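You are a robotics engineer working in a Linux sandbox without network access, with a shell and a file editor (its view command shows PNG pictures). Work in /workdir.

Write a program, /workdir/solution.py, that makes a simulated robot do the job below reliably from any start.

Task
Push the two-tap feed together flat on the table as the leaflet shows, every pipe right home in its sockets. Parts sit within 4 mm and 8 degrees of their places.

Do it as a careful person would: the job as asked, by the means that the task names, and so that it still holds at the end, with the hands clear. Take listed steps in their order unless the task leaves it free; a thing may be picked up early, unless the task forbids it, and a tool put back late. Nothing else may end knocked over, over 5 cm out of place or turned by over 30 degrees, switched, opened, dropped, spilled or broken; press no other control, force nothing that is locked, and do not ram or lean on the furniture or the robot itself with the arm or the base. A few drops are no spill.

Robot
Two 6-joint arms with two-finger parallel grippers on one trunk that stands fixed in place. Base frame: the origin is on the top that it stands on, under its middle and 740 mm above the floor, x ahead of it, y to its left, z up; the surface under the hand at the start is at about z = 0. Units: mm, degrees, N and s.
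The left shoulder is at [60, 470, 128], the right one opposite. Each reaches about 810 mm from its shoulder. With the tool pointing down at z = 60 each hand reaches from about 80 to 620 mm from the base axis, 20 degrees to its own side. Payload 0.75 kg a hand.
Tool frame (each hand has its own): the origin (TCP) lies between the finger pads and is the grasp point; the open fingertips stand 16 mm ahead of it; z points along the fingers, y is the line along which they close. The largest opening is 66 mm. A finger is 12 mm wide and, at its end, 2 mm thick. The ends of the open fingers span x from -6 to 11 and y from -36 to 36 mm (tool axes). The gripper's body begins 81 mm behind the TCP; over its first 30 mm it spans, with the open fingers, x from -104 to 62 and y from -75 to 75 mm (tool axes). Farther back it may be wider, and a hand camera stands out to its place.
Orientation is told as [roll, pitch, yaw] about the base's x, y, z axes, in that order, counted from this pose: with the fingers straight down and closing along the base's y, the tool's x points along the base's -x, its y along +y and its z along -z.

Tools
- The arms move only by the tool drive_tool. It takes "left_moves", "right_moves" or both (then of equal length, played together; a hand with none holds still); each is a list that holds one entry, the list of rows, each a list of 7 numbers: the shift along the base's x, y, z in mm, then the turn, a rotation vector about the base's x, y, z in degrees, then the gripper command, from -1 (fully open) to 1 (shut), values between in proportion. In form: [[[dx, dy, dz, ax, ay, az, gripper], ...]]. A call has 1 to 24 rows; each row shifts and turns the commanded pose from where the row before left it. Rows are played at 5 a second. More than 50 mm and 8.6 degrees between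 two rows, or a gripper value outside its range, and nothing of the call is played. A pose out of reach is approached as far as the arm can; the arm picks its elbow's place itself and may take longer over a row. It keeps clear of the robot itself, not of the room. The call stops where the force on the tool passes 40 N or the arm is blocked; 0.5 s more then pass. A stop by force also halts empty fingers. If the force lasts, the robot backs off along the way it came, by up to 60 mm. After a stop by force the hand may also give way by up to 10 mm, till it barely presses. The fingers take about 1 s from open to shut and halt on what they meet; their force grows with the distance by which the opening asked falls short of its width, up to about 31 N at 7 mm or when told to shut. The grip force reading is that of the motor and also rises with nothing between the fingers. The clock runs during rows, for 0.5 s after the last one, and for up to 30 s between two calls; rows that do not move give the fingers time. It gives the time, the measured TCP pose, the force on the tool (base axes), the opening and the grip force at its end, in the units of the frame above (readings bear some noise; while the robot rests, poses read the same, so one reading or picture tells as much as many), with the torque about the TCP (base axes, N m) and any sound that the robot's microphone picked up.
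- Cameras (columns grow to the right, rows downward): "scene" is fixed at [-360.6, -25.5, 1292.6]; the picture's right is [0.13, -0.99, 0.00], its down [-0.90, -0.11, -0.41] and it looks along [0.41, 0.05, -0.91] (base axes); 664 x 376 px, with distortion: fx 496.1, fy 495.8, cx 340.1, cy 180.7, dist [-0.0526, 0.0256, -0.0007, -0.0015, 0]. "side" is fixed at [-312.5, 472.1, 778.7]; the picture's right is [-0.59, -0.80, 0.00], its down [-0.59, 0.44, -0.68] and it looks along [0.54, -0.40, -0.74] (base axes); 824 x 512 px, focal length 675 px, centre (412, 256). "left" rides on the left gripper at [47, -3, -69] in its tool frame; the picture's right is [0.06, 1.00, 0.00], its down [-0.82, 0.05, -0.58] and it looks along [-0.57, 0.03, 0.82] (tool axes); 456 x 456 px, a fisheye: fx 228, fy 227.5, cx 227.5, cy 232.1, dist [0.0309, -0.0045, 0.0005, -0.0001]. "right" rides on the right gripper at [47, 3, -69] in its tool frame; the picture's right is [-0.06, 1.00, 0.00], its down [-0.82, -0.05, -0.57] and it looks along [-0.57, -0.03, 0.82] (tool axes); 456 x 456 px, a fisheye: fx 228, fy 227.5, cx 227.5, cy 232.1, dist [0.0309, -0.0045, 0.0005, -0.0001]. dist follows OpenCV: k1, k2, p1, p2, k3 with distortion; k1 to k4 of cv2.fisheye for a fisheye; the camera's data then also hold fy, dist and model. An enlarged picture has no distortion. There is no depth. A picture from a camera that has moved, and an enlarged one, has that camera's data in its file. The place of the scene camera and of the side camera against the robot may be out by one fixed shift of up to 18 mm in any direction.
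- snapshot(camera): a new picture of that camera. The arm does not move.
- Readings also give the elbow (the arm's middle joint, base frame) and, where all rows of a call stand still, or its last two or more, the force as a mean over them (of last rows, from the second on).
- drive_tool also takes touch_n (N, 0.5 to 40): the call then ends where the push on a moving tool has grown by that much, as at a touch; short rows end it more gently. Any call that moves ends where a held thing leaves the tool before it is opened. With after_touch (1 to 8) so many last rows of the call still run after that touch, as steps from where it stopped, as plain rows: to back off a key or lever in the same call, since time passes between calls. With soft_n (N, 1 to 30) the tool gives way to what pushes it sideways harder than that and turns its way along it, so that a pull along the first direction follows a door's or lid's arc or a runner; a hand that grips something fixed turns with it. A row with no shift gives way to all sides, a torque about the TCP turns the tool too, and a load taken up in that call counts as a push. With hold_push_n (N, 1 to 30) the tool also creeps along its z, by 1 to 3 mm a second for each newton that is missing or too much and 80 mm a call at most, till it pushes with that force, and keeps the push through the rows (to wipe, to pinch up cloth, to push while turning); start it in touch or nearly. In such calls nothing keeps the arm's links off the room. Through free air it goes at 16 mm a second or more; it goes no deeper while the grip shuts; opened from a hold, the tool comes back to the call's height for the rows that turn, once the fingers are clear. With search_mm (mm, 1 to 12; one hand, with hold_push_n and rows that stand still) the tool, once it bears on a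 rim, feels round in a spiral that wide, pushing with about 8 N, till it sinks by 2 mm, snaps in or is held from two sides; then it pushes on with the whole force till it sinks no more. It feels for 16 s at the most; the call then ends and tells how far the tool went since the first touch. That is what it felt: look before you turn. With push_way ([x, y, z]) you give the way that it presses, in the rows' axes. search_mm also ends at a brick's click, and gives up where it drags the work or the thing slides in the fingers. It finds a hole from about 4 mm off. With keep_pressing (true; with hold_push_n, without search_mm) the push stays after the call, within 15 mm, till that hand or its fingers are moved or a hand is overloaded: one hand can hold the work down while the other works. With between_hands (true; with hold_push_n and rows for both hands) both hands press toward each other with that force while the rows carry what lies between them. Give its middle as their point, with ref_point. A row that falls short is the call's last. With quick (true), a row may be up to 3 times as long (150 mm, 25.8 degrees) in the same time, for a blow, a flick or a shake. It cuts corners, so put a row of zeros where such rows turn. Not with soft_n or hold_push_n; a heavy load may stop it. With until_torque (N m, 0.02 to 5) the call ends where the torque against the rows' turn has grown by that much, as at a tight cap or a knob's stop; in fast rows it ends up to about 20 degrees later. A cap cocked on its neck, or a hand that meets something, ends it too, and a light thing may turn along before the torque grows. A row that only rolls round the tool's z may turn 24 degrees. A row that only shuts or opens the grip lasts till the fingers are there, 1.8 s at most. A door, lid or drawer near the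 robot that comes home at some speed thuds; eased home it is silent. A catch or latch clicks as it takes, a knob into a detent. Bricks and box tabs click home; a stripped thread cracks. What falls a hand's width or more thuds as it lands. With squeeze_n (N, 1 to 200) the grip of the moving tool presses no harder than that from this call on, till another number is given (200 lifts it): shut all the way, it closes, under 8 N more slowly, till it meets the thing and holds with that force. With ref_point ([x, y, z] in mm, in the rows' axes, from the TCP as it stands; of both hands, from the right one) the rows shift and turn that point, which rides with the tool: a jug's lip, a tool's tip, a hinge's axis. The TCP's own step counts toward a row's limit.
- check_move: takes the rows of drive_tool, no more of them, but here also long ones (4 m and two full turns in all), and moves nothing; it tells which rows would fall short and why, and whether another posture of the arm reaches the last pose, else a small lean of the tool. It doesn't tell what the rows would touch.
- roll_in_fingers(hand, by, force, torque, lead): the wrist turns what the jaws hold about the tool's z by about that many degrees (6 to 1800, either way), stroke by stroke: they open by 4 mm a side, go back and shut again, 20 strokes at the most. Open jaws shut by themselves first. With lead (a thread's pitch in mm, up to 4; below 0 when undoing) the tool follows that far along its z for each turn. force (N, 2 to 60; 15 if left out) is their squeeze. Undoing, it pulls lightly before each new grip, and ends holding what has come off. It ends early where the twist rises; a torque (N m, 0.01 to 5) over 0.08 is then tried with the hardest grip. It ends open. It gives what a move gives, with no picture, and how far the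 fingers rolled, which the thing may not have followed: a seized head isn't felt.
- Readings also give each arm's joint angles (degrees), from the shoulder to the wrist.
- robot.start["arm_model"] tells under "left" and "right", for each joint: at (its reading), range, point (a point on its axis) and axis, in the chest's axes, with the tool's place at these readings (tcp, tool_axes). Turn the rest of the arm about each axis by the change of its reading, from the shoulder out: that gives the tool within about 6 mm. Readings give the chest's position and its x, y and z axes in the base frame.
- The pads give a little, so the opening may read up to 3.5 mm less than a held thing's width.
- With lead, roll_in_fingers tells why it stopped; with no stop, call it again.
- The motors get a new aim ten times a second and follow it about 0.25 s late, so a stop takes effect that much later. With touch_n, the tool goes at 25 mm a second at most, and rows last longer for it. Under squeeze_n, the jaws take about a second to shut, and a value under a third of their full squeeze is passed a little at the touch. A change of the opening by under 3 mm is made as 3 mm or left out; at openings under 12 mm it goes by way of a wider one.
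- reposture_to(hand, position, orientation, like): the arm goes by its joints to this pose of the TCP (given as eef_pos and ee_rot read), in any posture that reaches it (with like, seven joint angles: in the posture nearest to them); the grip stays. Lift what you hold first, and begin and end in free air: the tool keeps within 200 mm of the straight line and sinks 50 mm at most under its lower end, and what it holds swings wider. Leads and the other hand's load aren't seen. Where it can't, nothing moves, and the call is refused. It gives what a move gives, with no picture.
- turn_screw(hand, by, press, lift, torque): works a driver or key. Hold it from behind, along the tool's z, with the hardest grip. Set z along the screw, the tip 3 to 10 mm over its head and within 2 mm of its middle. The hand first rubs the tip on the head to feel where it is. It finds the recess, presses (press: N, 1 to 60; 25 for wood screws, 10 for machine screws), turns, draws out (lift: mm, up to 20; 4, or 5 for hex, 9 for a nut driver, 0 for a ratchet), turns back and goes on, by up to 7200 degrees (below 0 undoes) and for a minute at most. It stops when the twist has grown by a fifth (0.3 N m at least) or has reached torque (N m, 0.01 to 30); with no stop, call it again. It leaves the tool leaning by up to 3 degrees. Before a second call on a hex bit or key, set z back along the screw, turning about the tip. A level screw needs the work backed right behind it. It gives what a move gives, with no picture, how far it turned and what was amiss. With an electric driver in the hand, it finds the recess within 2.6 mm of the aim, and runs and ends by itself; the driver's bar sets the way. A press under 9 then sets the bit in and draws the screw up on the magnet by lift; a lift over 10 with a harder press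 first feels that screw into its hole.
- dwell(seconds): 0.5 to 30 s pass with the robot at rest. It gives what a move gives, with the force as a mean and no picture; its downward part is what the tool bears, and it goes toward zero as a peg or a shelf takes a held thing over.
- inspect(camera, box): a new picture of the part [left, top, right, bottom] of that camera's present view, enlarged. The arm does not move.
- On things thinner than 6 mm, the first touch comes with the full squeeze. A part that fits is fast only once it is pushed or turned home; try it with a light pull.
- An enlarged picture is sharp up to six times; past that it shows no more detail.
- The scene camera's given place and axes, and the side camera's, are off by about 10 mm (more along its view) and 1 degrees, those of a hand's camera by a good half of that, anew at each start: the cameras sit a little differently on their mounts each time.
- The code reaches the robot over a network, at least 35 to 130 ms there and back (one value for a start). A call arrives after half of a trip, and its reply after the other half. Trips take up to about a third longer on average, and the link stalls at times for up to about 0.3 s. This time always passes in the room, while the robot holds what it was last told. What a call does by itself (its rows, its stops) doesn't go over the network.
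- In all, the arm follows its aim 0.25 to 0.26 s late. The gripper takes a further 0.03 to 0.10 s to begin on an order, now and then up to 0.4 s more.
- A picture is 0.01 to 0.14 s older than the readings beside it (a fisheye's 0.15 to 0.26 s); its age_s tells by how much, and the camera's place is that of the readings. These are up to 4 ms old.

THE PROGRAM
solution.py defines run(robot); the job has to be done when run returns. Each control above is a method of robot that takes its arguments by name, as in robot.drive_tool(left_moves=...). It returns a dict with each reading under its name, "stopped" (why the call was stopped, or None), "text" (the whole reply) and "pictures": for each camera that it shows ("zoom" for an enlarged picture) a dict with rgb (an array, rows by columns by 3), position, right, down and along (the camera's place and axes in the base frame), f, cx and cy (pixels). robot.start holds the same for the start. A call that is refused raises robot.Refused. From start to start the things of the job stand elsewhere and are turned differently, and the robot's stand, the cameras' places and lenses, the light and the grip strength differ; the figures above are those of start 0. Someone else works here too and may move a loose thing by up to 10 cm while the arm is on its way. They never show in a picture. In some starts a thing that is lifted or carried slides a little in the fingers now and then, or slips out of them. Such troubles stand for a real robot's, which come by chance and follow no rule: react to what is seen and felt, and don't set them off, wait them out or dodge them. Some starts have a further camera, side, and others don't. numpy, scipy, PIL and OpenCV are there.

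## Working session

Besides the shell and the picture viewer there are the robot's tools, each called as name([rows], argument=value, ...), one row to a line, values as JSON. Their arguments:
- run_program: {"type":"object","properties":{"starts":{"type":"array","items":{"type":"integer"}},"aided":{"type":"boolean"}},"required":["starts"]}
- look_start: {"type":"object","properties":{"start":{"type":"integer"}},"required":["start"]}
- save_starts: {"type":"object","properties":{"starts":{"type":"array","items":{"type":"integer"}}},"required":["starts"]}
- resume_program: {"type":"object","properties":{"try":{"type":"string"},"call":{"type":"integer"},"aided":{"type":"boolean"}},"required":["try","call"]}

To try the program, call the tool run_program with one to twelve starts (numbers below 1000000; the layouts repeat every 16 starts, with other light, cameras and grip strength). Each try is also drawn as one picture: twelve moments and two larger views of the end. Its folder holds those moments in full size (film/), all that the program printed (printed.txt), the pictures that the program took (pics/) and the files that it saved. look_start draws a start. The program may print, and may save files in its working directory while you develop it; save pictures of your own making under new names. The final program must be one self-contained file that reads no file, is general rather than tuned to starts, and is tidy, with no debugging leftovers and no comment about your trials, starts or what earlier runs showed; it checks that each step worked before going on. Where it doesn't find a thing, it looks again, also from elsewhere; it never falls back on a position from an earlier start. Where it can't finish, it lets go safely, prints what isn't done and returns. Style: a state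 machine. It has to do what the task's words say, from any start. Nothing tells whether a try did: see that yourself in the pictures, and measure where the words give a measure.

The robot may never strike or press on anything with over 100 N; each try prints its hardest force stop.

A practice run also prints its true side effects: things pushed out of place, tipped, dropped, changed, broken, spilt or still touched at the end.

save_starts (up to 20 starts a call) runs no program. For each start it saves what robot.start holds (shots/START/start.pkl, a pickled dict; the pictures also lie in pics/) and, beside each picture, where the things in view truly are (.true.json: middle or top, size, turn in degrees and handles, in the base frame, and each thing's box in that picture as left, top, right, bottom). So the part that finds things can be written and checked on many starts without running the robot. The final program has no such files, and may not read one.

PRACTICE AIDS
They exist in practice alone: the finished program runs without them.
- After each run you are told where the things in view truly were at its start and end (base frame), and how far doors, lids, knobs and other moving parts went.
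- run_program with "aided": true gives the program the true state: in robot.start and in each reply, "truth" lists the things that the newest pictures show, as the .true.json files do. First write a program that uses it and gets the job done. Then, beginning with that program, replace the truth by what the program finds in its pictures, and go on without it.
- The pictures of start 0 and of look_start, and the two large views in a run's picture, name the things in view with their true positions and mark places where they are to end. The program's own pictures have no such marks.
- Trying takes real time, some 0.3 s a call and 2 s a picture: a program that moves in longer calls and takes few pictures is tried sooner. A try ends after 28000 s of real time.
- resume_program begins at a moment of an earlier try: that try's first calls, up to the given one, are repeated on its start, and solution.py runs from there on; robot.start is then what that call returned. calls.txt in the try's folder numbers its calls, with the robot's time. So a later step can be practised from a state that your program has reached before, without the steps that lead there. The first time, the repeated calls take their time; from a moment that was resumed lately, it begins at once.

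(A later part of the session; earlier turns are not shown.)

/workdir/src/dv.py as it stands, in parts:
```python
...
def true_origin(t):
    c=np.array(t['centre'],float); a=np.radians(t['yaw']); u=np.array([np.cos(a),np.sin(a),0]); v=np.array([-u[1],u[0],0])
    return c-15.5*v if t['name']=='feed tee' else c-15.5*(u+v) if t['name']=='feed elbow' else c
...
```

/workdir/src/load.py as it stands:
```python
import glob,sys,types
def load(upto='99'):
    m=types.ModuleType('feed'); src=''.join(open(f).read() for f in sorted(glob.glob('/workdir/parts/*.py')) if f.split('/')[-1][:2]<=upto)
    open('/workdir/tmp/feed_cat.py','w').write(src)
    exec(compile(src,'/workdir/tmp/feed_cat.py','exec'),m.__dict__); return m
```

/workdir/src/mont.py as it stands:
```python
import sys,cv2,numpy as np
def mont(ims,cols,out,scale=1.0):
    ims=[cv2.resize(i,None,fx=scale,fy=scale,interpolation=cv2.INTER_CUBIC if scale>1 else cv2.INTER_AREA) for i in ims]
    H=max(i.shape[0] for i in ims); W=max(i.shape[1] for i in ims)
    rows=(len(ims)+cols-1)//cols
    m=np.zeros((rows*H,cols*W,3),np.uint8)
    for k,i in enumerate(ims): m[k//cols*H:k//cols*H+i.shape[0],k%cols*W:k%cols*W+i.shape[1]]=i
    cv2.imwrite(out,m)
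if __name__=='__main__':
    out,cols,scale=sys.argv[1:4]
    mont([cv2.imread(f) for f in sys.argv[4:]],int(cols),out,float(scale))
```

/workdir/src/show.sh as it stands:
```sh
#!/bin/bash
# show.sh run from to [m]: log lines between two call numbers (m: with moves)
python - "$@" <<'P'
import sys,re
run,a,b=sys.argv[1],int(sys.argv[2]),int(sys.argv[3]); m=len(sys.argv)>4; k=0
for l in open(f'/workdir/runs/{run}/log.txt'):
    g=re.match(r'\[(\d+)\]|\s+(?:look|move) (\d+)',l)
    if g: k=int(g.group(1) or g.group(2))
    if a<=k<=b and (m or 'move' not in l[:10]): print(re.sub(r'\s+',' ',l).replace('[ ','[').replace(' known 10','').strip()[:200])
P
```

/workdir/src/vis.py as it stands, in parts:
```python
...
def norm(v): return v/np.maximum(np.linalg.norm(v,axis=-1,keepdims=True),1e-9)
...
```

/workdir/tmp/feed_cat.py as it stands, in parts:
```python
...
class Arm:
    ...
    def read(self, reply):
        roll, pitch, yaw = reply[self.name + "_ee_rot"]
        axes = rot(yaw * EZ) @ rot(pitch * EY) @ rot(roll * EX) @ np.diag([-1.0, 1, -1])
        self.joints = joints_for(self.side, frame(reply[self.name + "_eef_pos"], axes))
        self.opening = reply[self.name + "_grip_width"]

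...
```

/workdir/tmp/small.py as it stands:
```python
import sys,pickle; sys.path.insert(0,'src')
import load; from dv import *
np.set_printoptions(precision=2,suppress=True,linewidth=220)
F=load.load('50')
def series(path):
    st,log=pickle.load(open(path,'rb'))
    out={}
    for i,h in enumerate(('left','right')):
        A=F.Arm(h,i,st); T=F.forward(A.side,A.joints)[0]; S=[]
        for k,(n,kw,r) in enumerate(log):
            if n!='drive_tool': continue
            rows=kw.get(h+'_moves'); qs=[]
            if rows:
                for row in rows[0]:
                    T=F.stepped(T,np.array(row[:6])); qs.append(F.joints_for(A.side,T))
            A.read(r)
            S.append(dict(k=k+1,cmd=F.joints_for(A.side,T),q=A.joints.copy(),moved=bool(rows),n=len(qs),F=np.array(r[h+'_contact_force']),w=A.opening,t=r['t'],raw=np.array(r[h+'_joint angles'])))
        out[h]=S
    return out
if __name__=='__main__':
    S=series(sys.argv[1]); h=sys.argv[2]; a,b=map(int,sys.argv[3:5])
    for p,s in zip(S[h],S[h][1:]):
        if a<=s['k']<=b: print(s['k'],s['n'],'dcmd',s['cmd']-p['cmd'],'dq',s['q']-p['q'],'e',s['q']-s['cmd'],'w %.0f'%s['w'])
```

View /workdir/tmp/a.png

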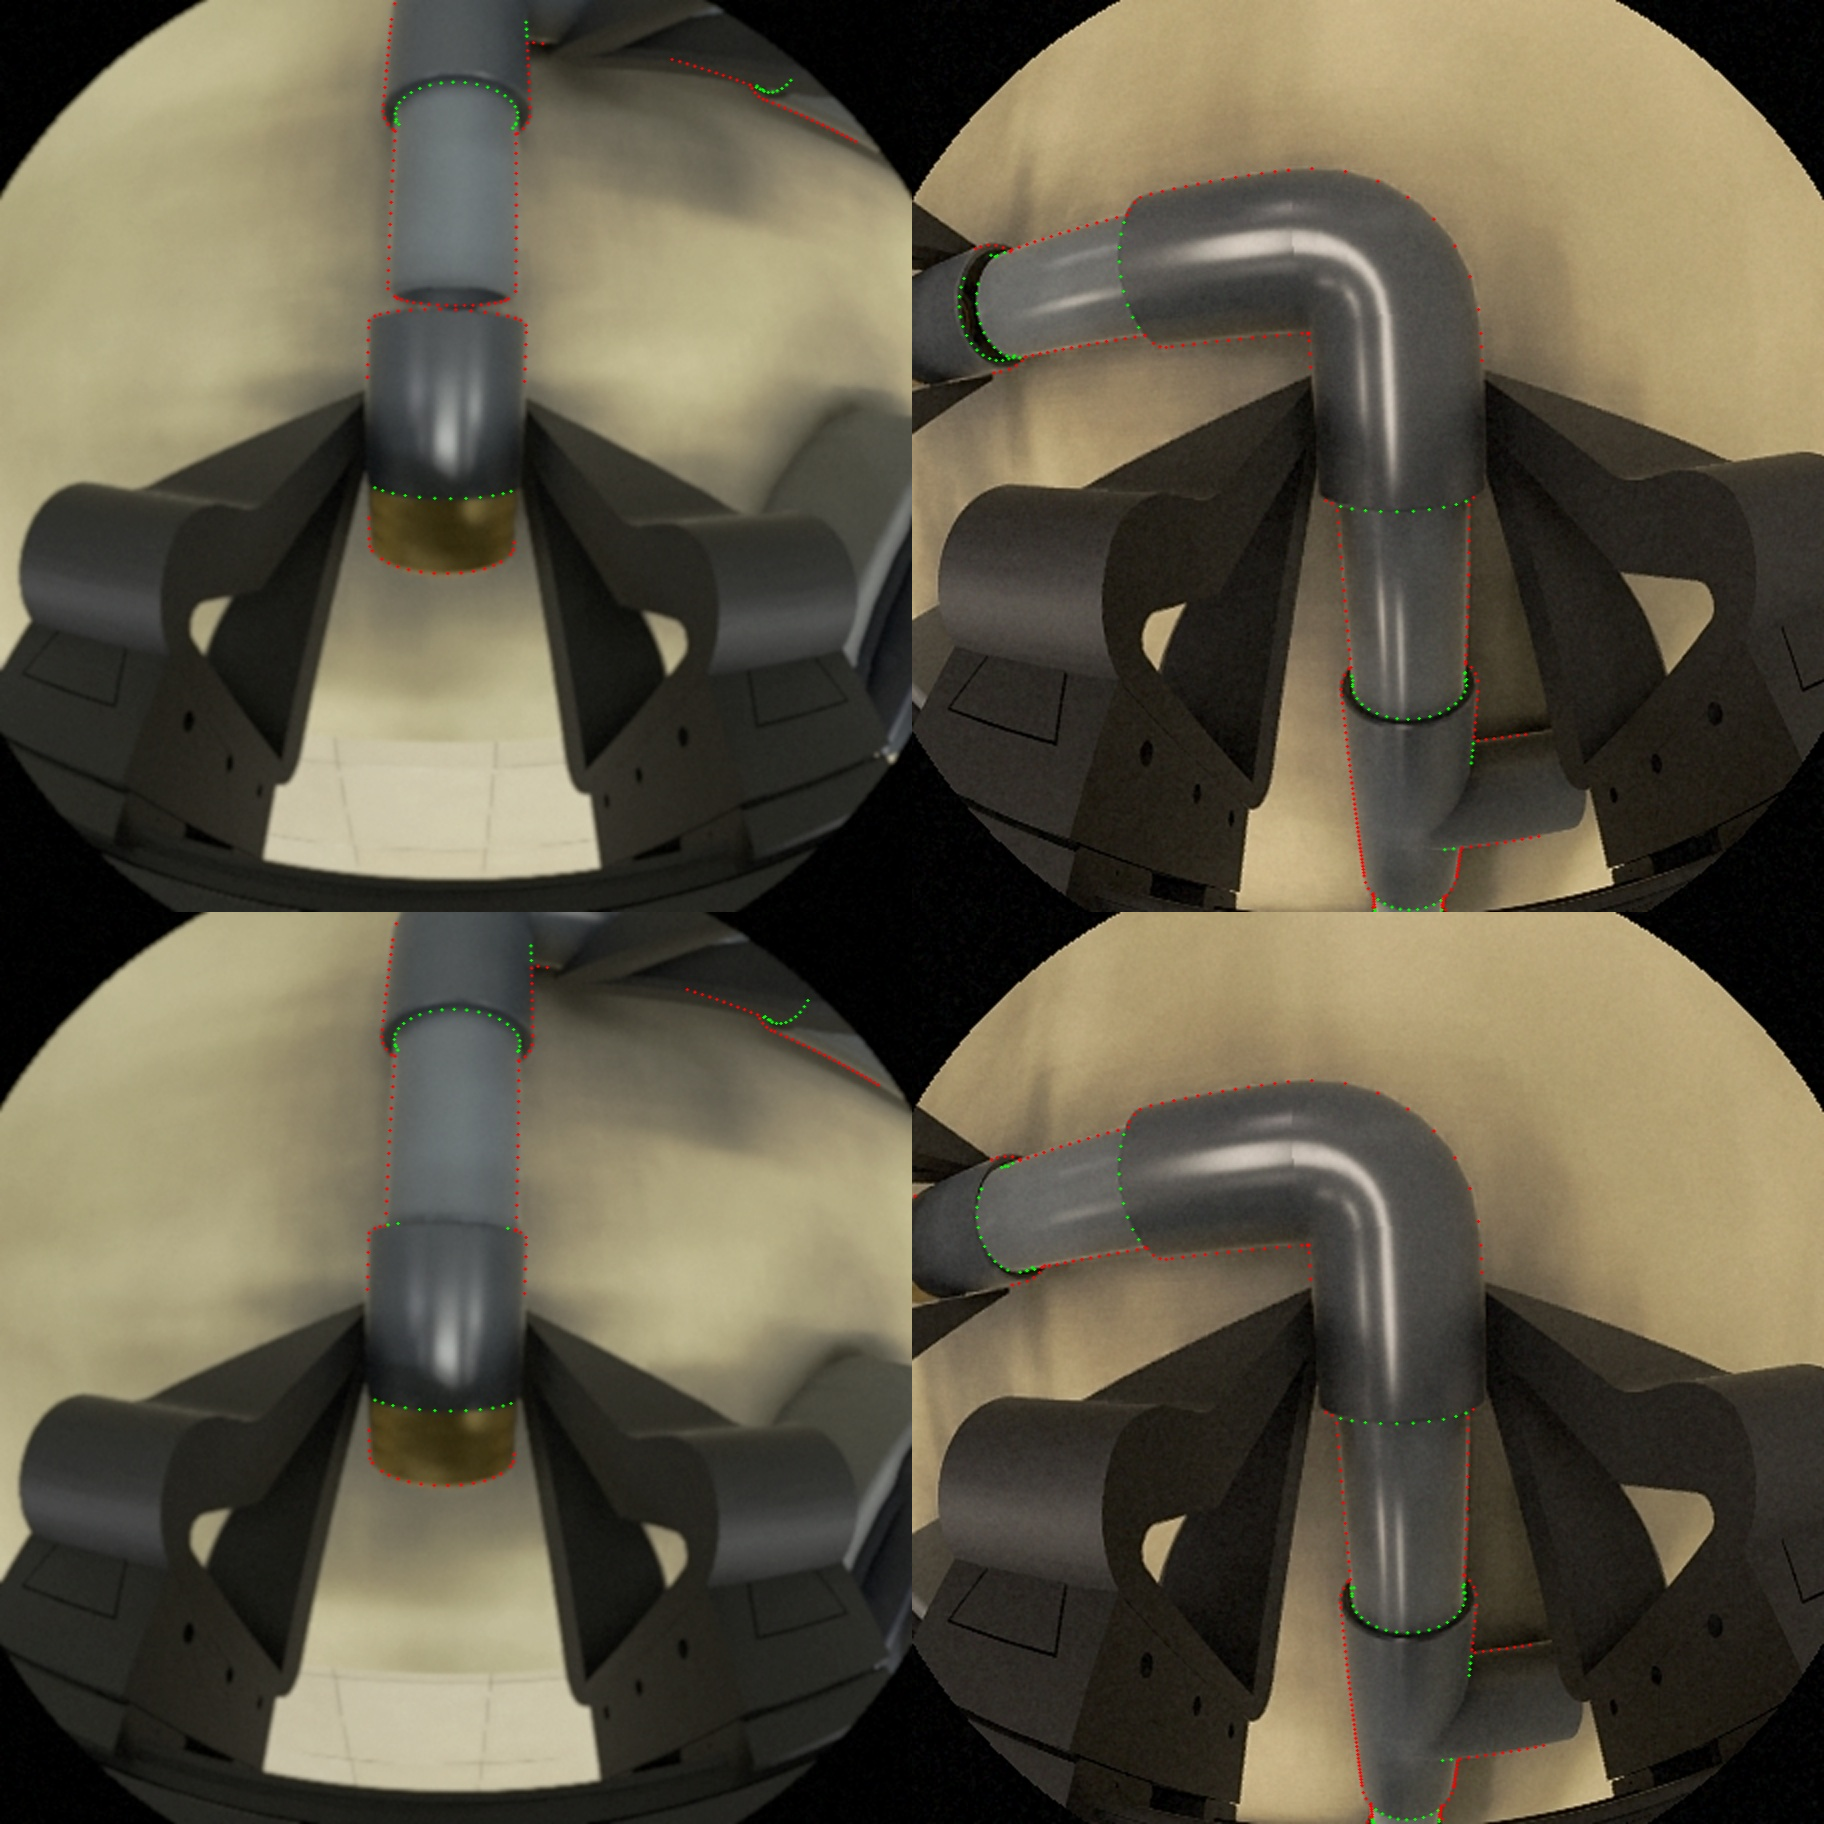

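```bash
cd /workdir; cat > tmp/sock.py <<'E'
import sys,pickle; sys.path.insert(0,'src')
from dv import *
st,log=pickle.load(open(f'runs/{sys.argv[1]}/rec.pkl','rb')); a,b=map(int,sys.argv[2:4]); last=''
for k,(n,kw,r) in enumerate(log):
    if n=='snapshot' and a<=k+1<=b:
        T=r['truth']; s=''
        for e in [t for t in T if t['name']=='feed elbow']:
            o=true_origin(e)
            for t in T:
                d=np.array(t['centre'])-o
                if t['name'] in('brass-ended socket','short pipe') and abs(d[1])<15 and -130<d[0]<0: s+=' %s%s %.1f'%('L' if o[1]>0 else 'R',t['name'][:2],np.linalg.norm(d))
        s=' '.join(sorted(x+y for x,y in zip(s.split()[::2],s.split()[1::2])))
        if s and s!=last: print(k+1,s,end=' | ')
        last=s or last
E
python tmp/sock.py 017_start0 555 660; echo; echo; grep "DECIDE\|NUDGE\|Setb" runs/017_start4/log.txt | grep -v "^\[[0-9]\{1,2\}\]" | sed 's/  */ /g; s/(\([0-9]*\)s)//' | cut -c1-200 | tail -32 | sed 's/DECIDE [a-z ]*/D /'; python tmp/sock.py 017_start4 500 1010
```

```text
555 Lbr109.8 Lsh52.8 Rsh53.3 | 559 Lbr88.8 Lsh52.8 Rsh53.0 | 563 Lbr88.2 Lsh53.1 Rsh53.5 | 567 Lbr88.5 Lsh53.4 Rsh53.1 | 571 Lbr89.3 Lsh53.0 Rsh54.0 | 576 Lbr90.0 Lsh53.9 Rsh54.1 | 599 Lbr90.0 Lsh53.9 Rsh55.3 | 604 Lbr90.0 Lsh53.9 Rsh56.3 | 607 Lbr90.0 Lsh53.9 Rbr127.5 Rsh56.3 | 611 Lbr90.0 Lsh53.9 Rbr120.6 Rsh56.3 | 617 Lbr90.0 Lsh53.9 Rbr111.6 Rsh53.3 | 622 Lbr89.7 Lsh52.7 Rbr89.6 Rsh52.5 | 626 Lbr90.4 Lsh53.4 Rbr88.6 Rsh53.5 | 627 Lbr90.4 Lsh53.4 Rbr88.6 Rsh53.6 | 630 Lbr91.1 Lsh54.1 Rbr87.8 Rsh52.7 | 634 Lbr94.5 Lsh53.5 Rbr88.0 Rsh53.0 | 639 Lbr94.5 Lsh53.5 Rbr88.2 Rsh53.2 | 

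[409] D [181.1 -0.6] -89.2 le -0.6(0.6,0.8,-0.1) re 0.4(0.4,1.3,0.8) lsp -0.2(0.6,1.0,0.2)
[453] D [182.1 -0.3] -88.5 le -0.2(0.2,1.4,-0.6) re 1.0(1.0,0.9,1.0) lsp -0.4(-0.2,1.9,-0.4) rsp -0.5(2.0,1.3,1.1)
[546] D [200.7 -6.9] -92.9 le 1.4(-1.4,0.2,0.1) re -2.9(-2.9,-0.8,0.5) rsp 0.5(-2.5,-1.3,0.6) ls 3.0(-0.8,-2.8,0.8)
[562] D [201.2 -6.6] -93.2 le 1.5(-1.5,-1.0,0.6) re -1.0(-1.0,-0.6,-0.0) rsp -0.0(-1.6,-0.5,-0.8) ls 2.7(-0.2,-3.7,0.9)
[651] D [215.2 1.8] -93.1 le -9.0(9.0,-1.6,0.8) re 4.5(4.5,0.2,0.0) ls 2.6(11.2,-4.2,1.0) rs 0.9(4.3,-0.7,0.2)
Setback: the short pipe is not clearly seen
[661] D [215.3 1.2] -92.9 le -7.3(7.3,-1.2,0.8) re 3.3(3.3,-0.3,-0.1) ls 2.0(8.9,-3.2,0.9) rs 0.8(3.1,-1.2,-0.0)
Setback: the short pipe is not clearly seen
[667] D [215.2 0.1] -92.8 le -5.6(5.6,-0.9,0.8) re 2.0(2.0,-0.5,-0.2) ls 1.3(7.1,-2.2,0.9) rs 0.8(1.8,-1.3,-0.1)
[684] D [214.8 -3.2] -92.4 le -2.1(2.1,-0.3,0.4) re -0.4(-0.4,-0.3,-0.7) ls -0.2(3.0,-0.1,0.8) rs 2.7(-1.6,-3.0,-0.6)
[731] D [214. -5.9] -92.5 le 4.5(-4.5,-0.5,0.3) re -0.7(-0.7,-0.2,-0.4) ls -0.0(-3.6,-0.5,0.6) rs 1.3(-1.6,-1.5,-0.4) bp -0.3(0.1,-0.3,-0.2)
[741] NUDGE left elbow short pipe right  tee [214. -6.] -92.8 le 4.5(-4.5,-0.8,0.6) re -0.8(-0.8,0.4,0.0) ls 0.4(-3.1,-1.2,1.0) rs 1.7(-1.4,-1.2,-0.3) bp -0.2(-0.1,-0.2,0.1)
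[757] D [213.8 -7.7] -92.6 le 0.4(-0.4,-0.4,0.3) re -1.4(-1.4,-0.2,-0.3) ls 2.0(1.0,-2.3,1.1) rs 0.2(-2.0,-0.4,-0.4) bp 0.4(-0.8,0.4,0.9)
[766] NUDGE left socket elbow left  tee [214. -7.6] -92.4 le 0.3(-0.3,-0.7,-0.1) re -1.4(-1.4,-0.5,-0.6) ls 2.1(-0.5,-2.8,0.1) rs 3.8(-2.9,-4.3,-1.0) bp 0.2(-0.0,0.2,0.1)
Setback: the socket is not clearly seen
[775] D [213.6 -7.9] -92.0 le 0.1(-0.1,0.3,-1.0) re -1.6(-1.6,-1.1,-1.0) ls 0.8(-1.8,-0.4,-0.9) rs 3.4(-3.5,-4.5,-1.3) bp 0.4(-0.0,0.4,-0.1)
[786] NUDGE right elbow socket left  tee [213.6 -7.9] -92.4 le 0.3(-0.3,-0.5,-0.3) re -1.5(-1.5,-0.4,-0.7) ls 0.9(-1.5,-1.4,-1.0) rs 3.7(-3.0,-4.1,-0.9) bp 0.2(0.0,0.2,-0.0)
[803] D [212.9 -6.9] -92.7 le -0.0(0.0,-0.2,0.0) re 0.4(0.4,0.8,-0.0) ls 0.2(-0.1,-0.4,-0.2) rs 3.0(0.0,-2.3,-0.6) bp 0.5(0.2,0.5,-0.2)
[813] NUDGE right socket elbow right  tee [213.6 -7.1] -92.8 le 0.5(-0.5,-1.2,0.2) re 0.3(0.3,0.7,0.1) ls 0.6(-0.8,-1.8,-0.3) rs 4.7(0.2,-4.0,-0.2) bp 0.2(-0.1,0.2,0.1)
[830] D [213.9 -6.4] -92.1 le 0.0(-0.0,0.8,-0.6) re 0.1(0.1,1.5,-0.0) ls 0.1(-1.1,0.7,-0.8) rs 1.4(-0.4,0.1,0.4) bp -0.1(0.2,-0.1,-0.4)
[842] NUDGE right socket socket right  tee [214. -6.9] -91.8 le 0.3(-0.3,1.3,-0.9) re -0.8(-0.8,1.3,0.2) ls 0.5(-2.5,0.8,-1.5) rs 2.9(-0.9,-1.6,0.1) bp 0.3(-0.1,0.3,0.1)
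[859] D [214.5 -6.2] -91.5 le 0.1(-0.1,1.4,-1.0) re -0.2(-0.2,1.7,0.4) ls 0.0(-1.9,1.3,-1.4) rs 1.8(0.2,-0.1,-0.0) bp -0.2(0.1,-0.2,-0.1)
[871] NUDGE tee socket right  tee [214.1 -6.8] -91.3 le 0.3(-0.3,2.0,-1.4) re -1.1(-1.1,2.0,0.7) ls 0.3(-3.1,1.8,-1.9) rs 2.6(-0.5,-0.5,0.3) bp 0.3(-0.1,0.3,0.1)
[889] D [216.5 -9. ] -91.3 le 3.0(-3.0,-0.7,-1.3) re -1.9(-1.9,-1.0,0.6) ls -0.0(-5.1,-0.6,-1.6) rs 0.5(-1.5,-1.5,0.3) bp -1.6(-1.8,-1.6,-0.5)
[898] NUDGE left elbow tee left  tee [215.7 -8.9] -91.6 le 3.0(-3.0,-0.6,-0.4) re -1.5(-1.5,0.2,-0.0) ls -0.0(-4.6,-0.6,-1.3) rs 2.7(-2.2,-2.5,-0.3) bp 0.0(-0.1,0.0,0.1)
[912] D [215. -10.5] -90.7 le 0.2(-0.2,-0.7,-0.1) re -1.4(-1.4,-1.4,-0.9) ls -0.9(-2.4,0.2,-1.9) rs 0.5(-3.0,-1.9,-1.1) bp 0.8(-0.7,0.8,0.8)
[921] NUDGE left elbow elbow left  tee [215. -10.4] -90.4 le 2.1(-2.1,-0.3,-0.7) re -1.3(-1.3,-1.8,-1.2) ls 0.2(-4.1,-0.5,-1.5) rs 2.7(-3.9,-4.4,-1.6) bp 0.4(-0.1,0.4,0.2)
[938] D [214.9 -13.3] -90.6 le 0.0(-0.0,-0.2,0.2) re -1.9(-1.9,-1.4,-1.0) ls 2.3(-0.7,-2.5,-0.3) rs 0.5(-3.7,-1.8,-1.3) bp 0.5(-0.9,0.5,1.1)
[947] NUDGE tee elbow left  tee [215.2 -12.7] -90.3 le -0.7(0.7,-0.4,-0.3) re -1.0(-1.0,-2.3,-1.8) ls 1.6(-0.8,-2.0,-0.9) rs 2.8(-5.0,-5.1,-2.6) bp 0.6(-0.1,0.6,0.2)
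[968] D [213.1 -12.7] -91.0 le 0.2(-0.2,-0.1,0.2) re -0.8(-0.8,-0.6,-0.5) ls 0.7(0.2,-0.8,0.1) rs -0.1(-2.6,-0.4,-1.6) bp 0.8(-0.2,0.8,-0.1)
[977] NUDGE right socket tee left  tee [212.5 -12.5] -91.5 le -0.3(0.3,-0.0,0.5) re -0.8(-0.8,1.1,-0.0) ls 0.8(0.4,-0.8,0.0) rs 2.8(-1.9,-1.7,-1.0) bp 1.0(-0.0,1.0,0.1)
[994] D [212.3 -12.6] -91.4 le -0.0(0.0,0.1,-0.0) re -0.7(-0.7,1.1,0.4) ls 0.0(-0.1,0.1,-0.1) rs 1.4(1.1,-0.4,-0.7) bp 0.0(0.0,0.0,-0.1)
500 Lbr116.3 Lsh53.2 Rsh53.8 | 506 Lbr111.6 Lsh53.5 Rsh53.5 | 510 Lbr115.3 Lsh53.2 Rsh53.8 | 514 Lbr116.4 Lsh53.2 Rsh53.8 | 517 Lbr117.3 Lsh53.2 Rsh53.8 | 523 Lbr110.5 Lsh53.5 Rsh53.5 | 528 Lbr89.5 Lsh53.5 Rsh53.5 | 532 Lbr90.5 Lsh53.5 Rsh53.0 | 533 Lbr89.5 Lsh53.5 Rsh53.0 | 536 Lbr89.8 Lsh52.8 Rsh53.8 | 537 Lbr90.8 Lsh53.8 Rsh53.8 | 540 Lbr89.1 Lsh53.0 Rsh53.6 | 541 Lbr89.1 Lsh53.1 Rsh53.6 | 545 Lbr88.4 Lsh53.3 Rsh53.6 | 583 Lbr88.4 Lsh53.3 Rsh53.5 | 590 Lbr88.4 Lsh53.3 Rbr124.6 Rsh53.5 | 593 Lbr88.4 Lsh53.3 Rbr116.7 Rsh53.5 | 597 Lbr88.4 Lsh53.3 Rbr118.8 Rsh53.6 | 603 Lbr88.8 Lsh52.8 Rbr110.9 Rsh52.8 | 606 Lbr88.4 Lsh53.4 Rbr114.7 Rsh53.5 | 609 Lbr88.4 Lsh53.4 Rbr114.6 Rsh52.5 | 610 Lbr88.4 Lsh53.4 Rbr114.6 Rsh53.5 | 615 Lbr89.1 Lsh54.1 Rbr110.7 Rsh53.5 | 619 Lbr88.4 Lsh53.4 Rbr117.7 Rsh53.5 | 622 Lbr88.4 Lsh53.4 Rbr115.7 Rsh53.5 | 628 Lbr88.4 Lsh53.4 Rbr106.7 Rsh52.5 | 633 Lbr88.8 Lsh52.8 Rbr87.8 Rsh52.8 | 637 Lbr93.1 Lsh55.1 Rbr88.6 Rsh53.5 | 641 Lbr94.8 Lsh54.8 Rbr87.8 Rsh52.8 | 645 Lbr100.8 Lsh55.8 Rbr88.7 Rsh53.7 | 650 Lbr101.8 Lsh55.8 Rbr89.8 Rsh52.7 | 706 Lbr101.1 Lsh56.1 Rbr89.8 Rsh52.7 | 720 Lbr101.1 Lsh56.1 Rbr89.8 Rsh53.7 | 721 Lbr101.1 Lsh56.1 Rbr88.8 Rsh52.7 | 730 Lbr101.1 Lsh56.1 Rbr88.8 Rsh52.8 | 749 Lbr100.0 Lsh56.0 Rbr88.8 Rsh52.8 | 752 Lbr101.2 Lsh57.1 Rbr88.8 Rsh52.8 | 755 Lbr101.6 Lsh57.4 Rbr88.8 Rsh52.8 | 759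 Lbr100.4 Lsh56.3 Rbr88.8 Rsh52.8 | 793 Lbr100.4 Lsh56.3 Rbr88.9 Rsh53.8 | 795 Lbr100.4 Lsh56.3 Rbr89.1 Rsh54.0 | 798 Lbr100.4 Lsh56.3 Rbr89.8 Rsh54.8 | 801 Lbr100.4 Lsh56.3 Rbr90.8 Rsh53.7 | 806 Lbr100.4 Lsh56.3 Rbr91.1 Rsh54.0 | 822 Lbr100.4 Lsh56.3 Rbr88.0 Rsh53.0 | 824 Lbr100.4 Lsh56.3 Rbr89.0 Rsh54.0 | 827 Lbr100.4 Lsh56.3 Rbr89.3 Rsh53.3 | 835 Lbr100.4 Lsh56.3 Rbr88.3 Rsh53.3 | 852 Lbr100.4 Lsh56.3 Rbr88.2 Rsh53.3 | 854 Lbr100.4 Lsh56.3 Rbr88.5 Rsh53.5 | 885 Lbr100.2 Lsh56.1 Rbr88.3 Rsh53.3 | 906 Lbr98.0 Lsh56.0 Rbr88.3 Rsh53.3 | 908 Lbr97.8 Lsh56.8 Rbr88.3 Rsh53.3 | 910 Lbr97.5 Lsh57.5 Rbr88.3 Rsh53.3 | 914 Lbr97.8 Lsh56.8 Rbr88.3 Rsh53.3 | 931 Lbr97.5 Lsh56.5 Rbr88.3 Rsh53.3 | 933 Lbr97.6 Lsh56.5 Rbr88.0 Rsh53.0 | 935 Lbr98.8 Lsh56.8 Rbr88.0 Rsh53.0 | 940 Lbr98.8 Lsh56.8 Rbr88.1 Rsh53.0 | 956 Lbr98.5 Lsh56.5 Rbr88.3 Rsh53.3 | 962 Lbr98.5 Lsh56.5 Rbr88.0 Rsh53.0 | 965 Lbr98.5 Lsh56.5 Rbr88.3 Rsh53.2 | 984 Lbr98.5 Lsh56.5 Rbr88.2 Rsh53.2 | 986 Lbr98.5 Lsh56.5 Rbr88.5 Rsh53.5 | 999 Lbr98.5 Lsh56.5 Rbr90.8 Rsh54.8 | 
```

```bash
cd /workdir; cat > tmp/depths.py <<'E'
import sys,pickle,re,collections; sys.path.insert(0,'src')
from dv import *
np.set_printoptions(precision=2)
acc=collections.defaultdict(list)
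for run in sys.argv[1:]:
    st,log=pickle.load(open(f'runs/{run}/rec.pkl','rb'))
    import os; f=f'runs/{run}/log.txt'; f=f if os.path.exists(f) else f'runs/{run}/printed.txt'
    marks=[(int(m.group(1)),m.group(2),m.group(3)) for m in re.finditer(r'\[(\d+)\] (PUSH|RELEASE) (\w+ \w+)',open(f).read())]
    for (a,s,name),(b,s2,_) in zip(marks,marks[1:]):
        if s!='PUSH' or s2!='RELEASE': continue
        for k in range(a,b):
            if log[k][0]!='snapshot' or log[k-1][0]=='snapshot': continue
            T=log[k][2]['truth']+log[k+1][2]['truth']; O=lambda n:[true_origin(t) for t in T if t['name']==n]
            sg=1 if 'left' in name else -1
            def d(A,B,lo,hi):
                v=[np.linalg.norm(x-y) for x in O(A) for y in O(B) if lo<np.linalg.norm(x-y)<hi and ('branch' in name or sg*(x[1]-y[1] if B=='feed tee' else y[1])>0)]
                if v: acc[name.split()[1],A[-6:]+'-'+B[-5:]].append(min(v))
            if 'long' in name: d('long pipe','feed tee',60,75)
            if 'elbow' in name: d('long pipe','feed tee',60,75); d('feed elbow','feed tee',130,145)
            if 'short' in name or 'socket' in name: d('short pipe','feed elbow',48,60)
            if 'socket' in name: d('brass-ended socket','feed elbow',80,95)
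            if 'branch' in name: d('short pipe','feed tee',48,60)
for k,v in acc.items(): print(k,len(v),'%.2f'%np.mean(v),np.array(v).round(1))
E
python tmp/depths.py 016_start0 017_start0 017_start4
cat > tmp/bands.py <<'E'
import sys; sys.path.insert(0,'tmp')
from small import *
for run in sys.argv[1:]:
    S=series(f'runs/{run}/rec.pkl')
    for h in S:
        M=[s for s in S[h]]; out=[]
        for j in range(6):
            v=[]
            for a,b,c in zip(M,M[1:],M[2:]):
                if not(b['moved'] and c['moved']) or np.abs(c['q']-b['q']).max()>12 or b['q'][4]<35: continue
                d1,d2=b['q'][j]-a['q'][j],c['q'][j]-b['q'][j]
                if d1*d2<0 and min(abs(d1),abs(d2))>.2: v.append(-np.sign(d2)*((c['q']-c['cmd'])-(b['q']-b['cmd']))[j]/2)
            out.append('%.2f±%.2f(%d)'%(np.median(v),np.std(v),len(v)) if v else '-')
        print(run,h,*out)
E
python tmp/bands.py 016_start0 017_start0 017_start4; src/show.sh 017_start4 651 668 | cut -c1-120
```

```text
('long', 'g pipe-d tee') 10 67.98 [67.7 68.3 68.  68.  68.7 67.7 67.6 67.6 67.6 68.5]
('elbow', 'g pipe-d tee') 6 68.18 [68.8 68.3 68.  68.7 68.  67.3]
('elbow', ' elbow-d tee') 6 136.19 [135.5 136.4 136.2 136.7 136.1 136.3]
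('short', 't pipe-elbow') 6 52.94 [54.1 53.3 52.5 52.2 53.2 52.3]
('socket', 't pipe-elbow') 16 53.10 [52.8 53.1 53.4 53.  52.5 53.5 52.7 53.  53.5 53.5 52.8 53.  52.8 53.5 52.8 53.7]
('socket', 'socket-elbow') 16 88.73 [88.8 88.2 88.5 89.3 89.6 88.6 87.8 88.  89.5 89.5 89.8 89.1 87.8 88.6 87.8 88.7]
('pipe', 't pipe-d tee') 1 54.52 [54.5]
016_start0 left 0.05±0.09(11) 0.60±0.41(10) 0.31±0.21(12) 0.13±0.12(22) 0.12±0.15(16) 0.16±0.23(25)
016_start0 right 0.06±0.04(8) 0.62±0.11(6) 0.39±0.11(8) 0.10±0.13(18) 0.12±0.12(16) 0.11±0.14(28)
017_start0 left 0.13±0.19(18) 0.52±0.11(24) 0.36±0.16(19) 0.17±0.13(52) 0.11±0.12(35) 0.13±0.14(75)
017_start0 right 0.08±0.11(8) 0.69±0.31(7) 0.35±0.31(17) 0.14±0.11(21) 0.18±0.15(19) 0.14±0.38(36)
017_start4 left 0.16±0.18(9) 0.65±0.09(16) 0.29±0.14(39) 0.15±0.11(48) 0.10±0.14(37) 0.16±0.18(73)
017_start4 right 0.12±0.12(19) 0.63±0.08(10) 0.33±0.16(16) 0.19±0.10(35) 0.15±0.17(18) 0.20±0.17(61)
look 651 l+r seen 91/0.49 err [3. 2.3 0. ]
[651] DECIDE right socket socket right (920s) tee [215.2 1.8] -93.1 le -9.0(9.0,-1.6,0.8) re 4.5(4.5,0.2,0.0) ls 2.6(11.
[651] RELAY branch pipe short pipe (920s)
[651] CARRY branch pipe short pipe left (921s)
look 657 l seen 28/0.31 err [0.9 -0.9 0. ]
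look 659 l seen 40/0.44 err [1. -0.8 0. ]
Setback: the short pipe is not clearly seen
[659] RECOVER branch pipe short pipe left (935s)
[661] DECIDE branch pipe short pipe left (937s) tee [215.3 1.2] -92.9 le -7.3(7.3,-1.2,0.8) re 3.3(3.3,-0.3,-0.1) ls 2.0
[661] RELAY branch pipe short pipe (937s)
[661] CARRY branch pipe short pipe left (937s)
look 663 l seen 33/0.37 err [0.9 -0.9 0. ]
look 665 l seen 40/0.44 err [0.9 -0.8 0. ]
Setback: the short pipe is not clearly seen
[665] RECOVER branch pipe short pipe left (940s)
[667] DECIDE branch pipe short pipe left (941s) tee [215.2 0.1] -92.8 le -5.6(5.6,-0.9,0.8) re 2.0(2.0,-0.5,-0.2) ls 1.3
[667] RELAY branch pipe short pipe (941s)
[667] CARRY branch pipe short pipe left (941s)
```

```bash
cd /workdir/runs/017_start4/ov; python ../../../src/mont.py /workdir/tmp/a.png 2 0.75 0658_left.jpg 0650_right.jpg $(ls 099[5-9]_* 100[0-5]_* | head -4 | tail -3 | head -2); ls 099[5-9]_* 100[0-5]_*
```

```text
0998_left.jpg
1000_left.jpg
1003_right.jpg
1005_right.jpg
```

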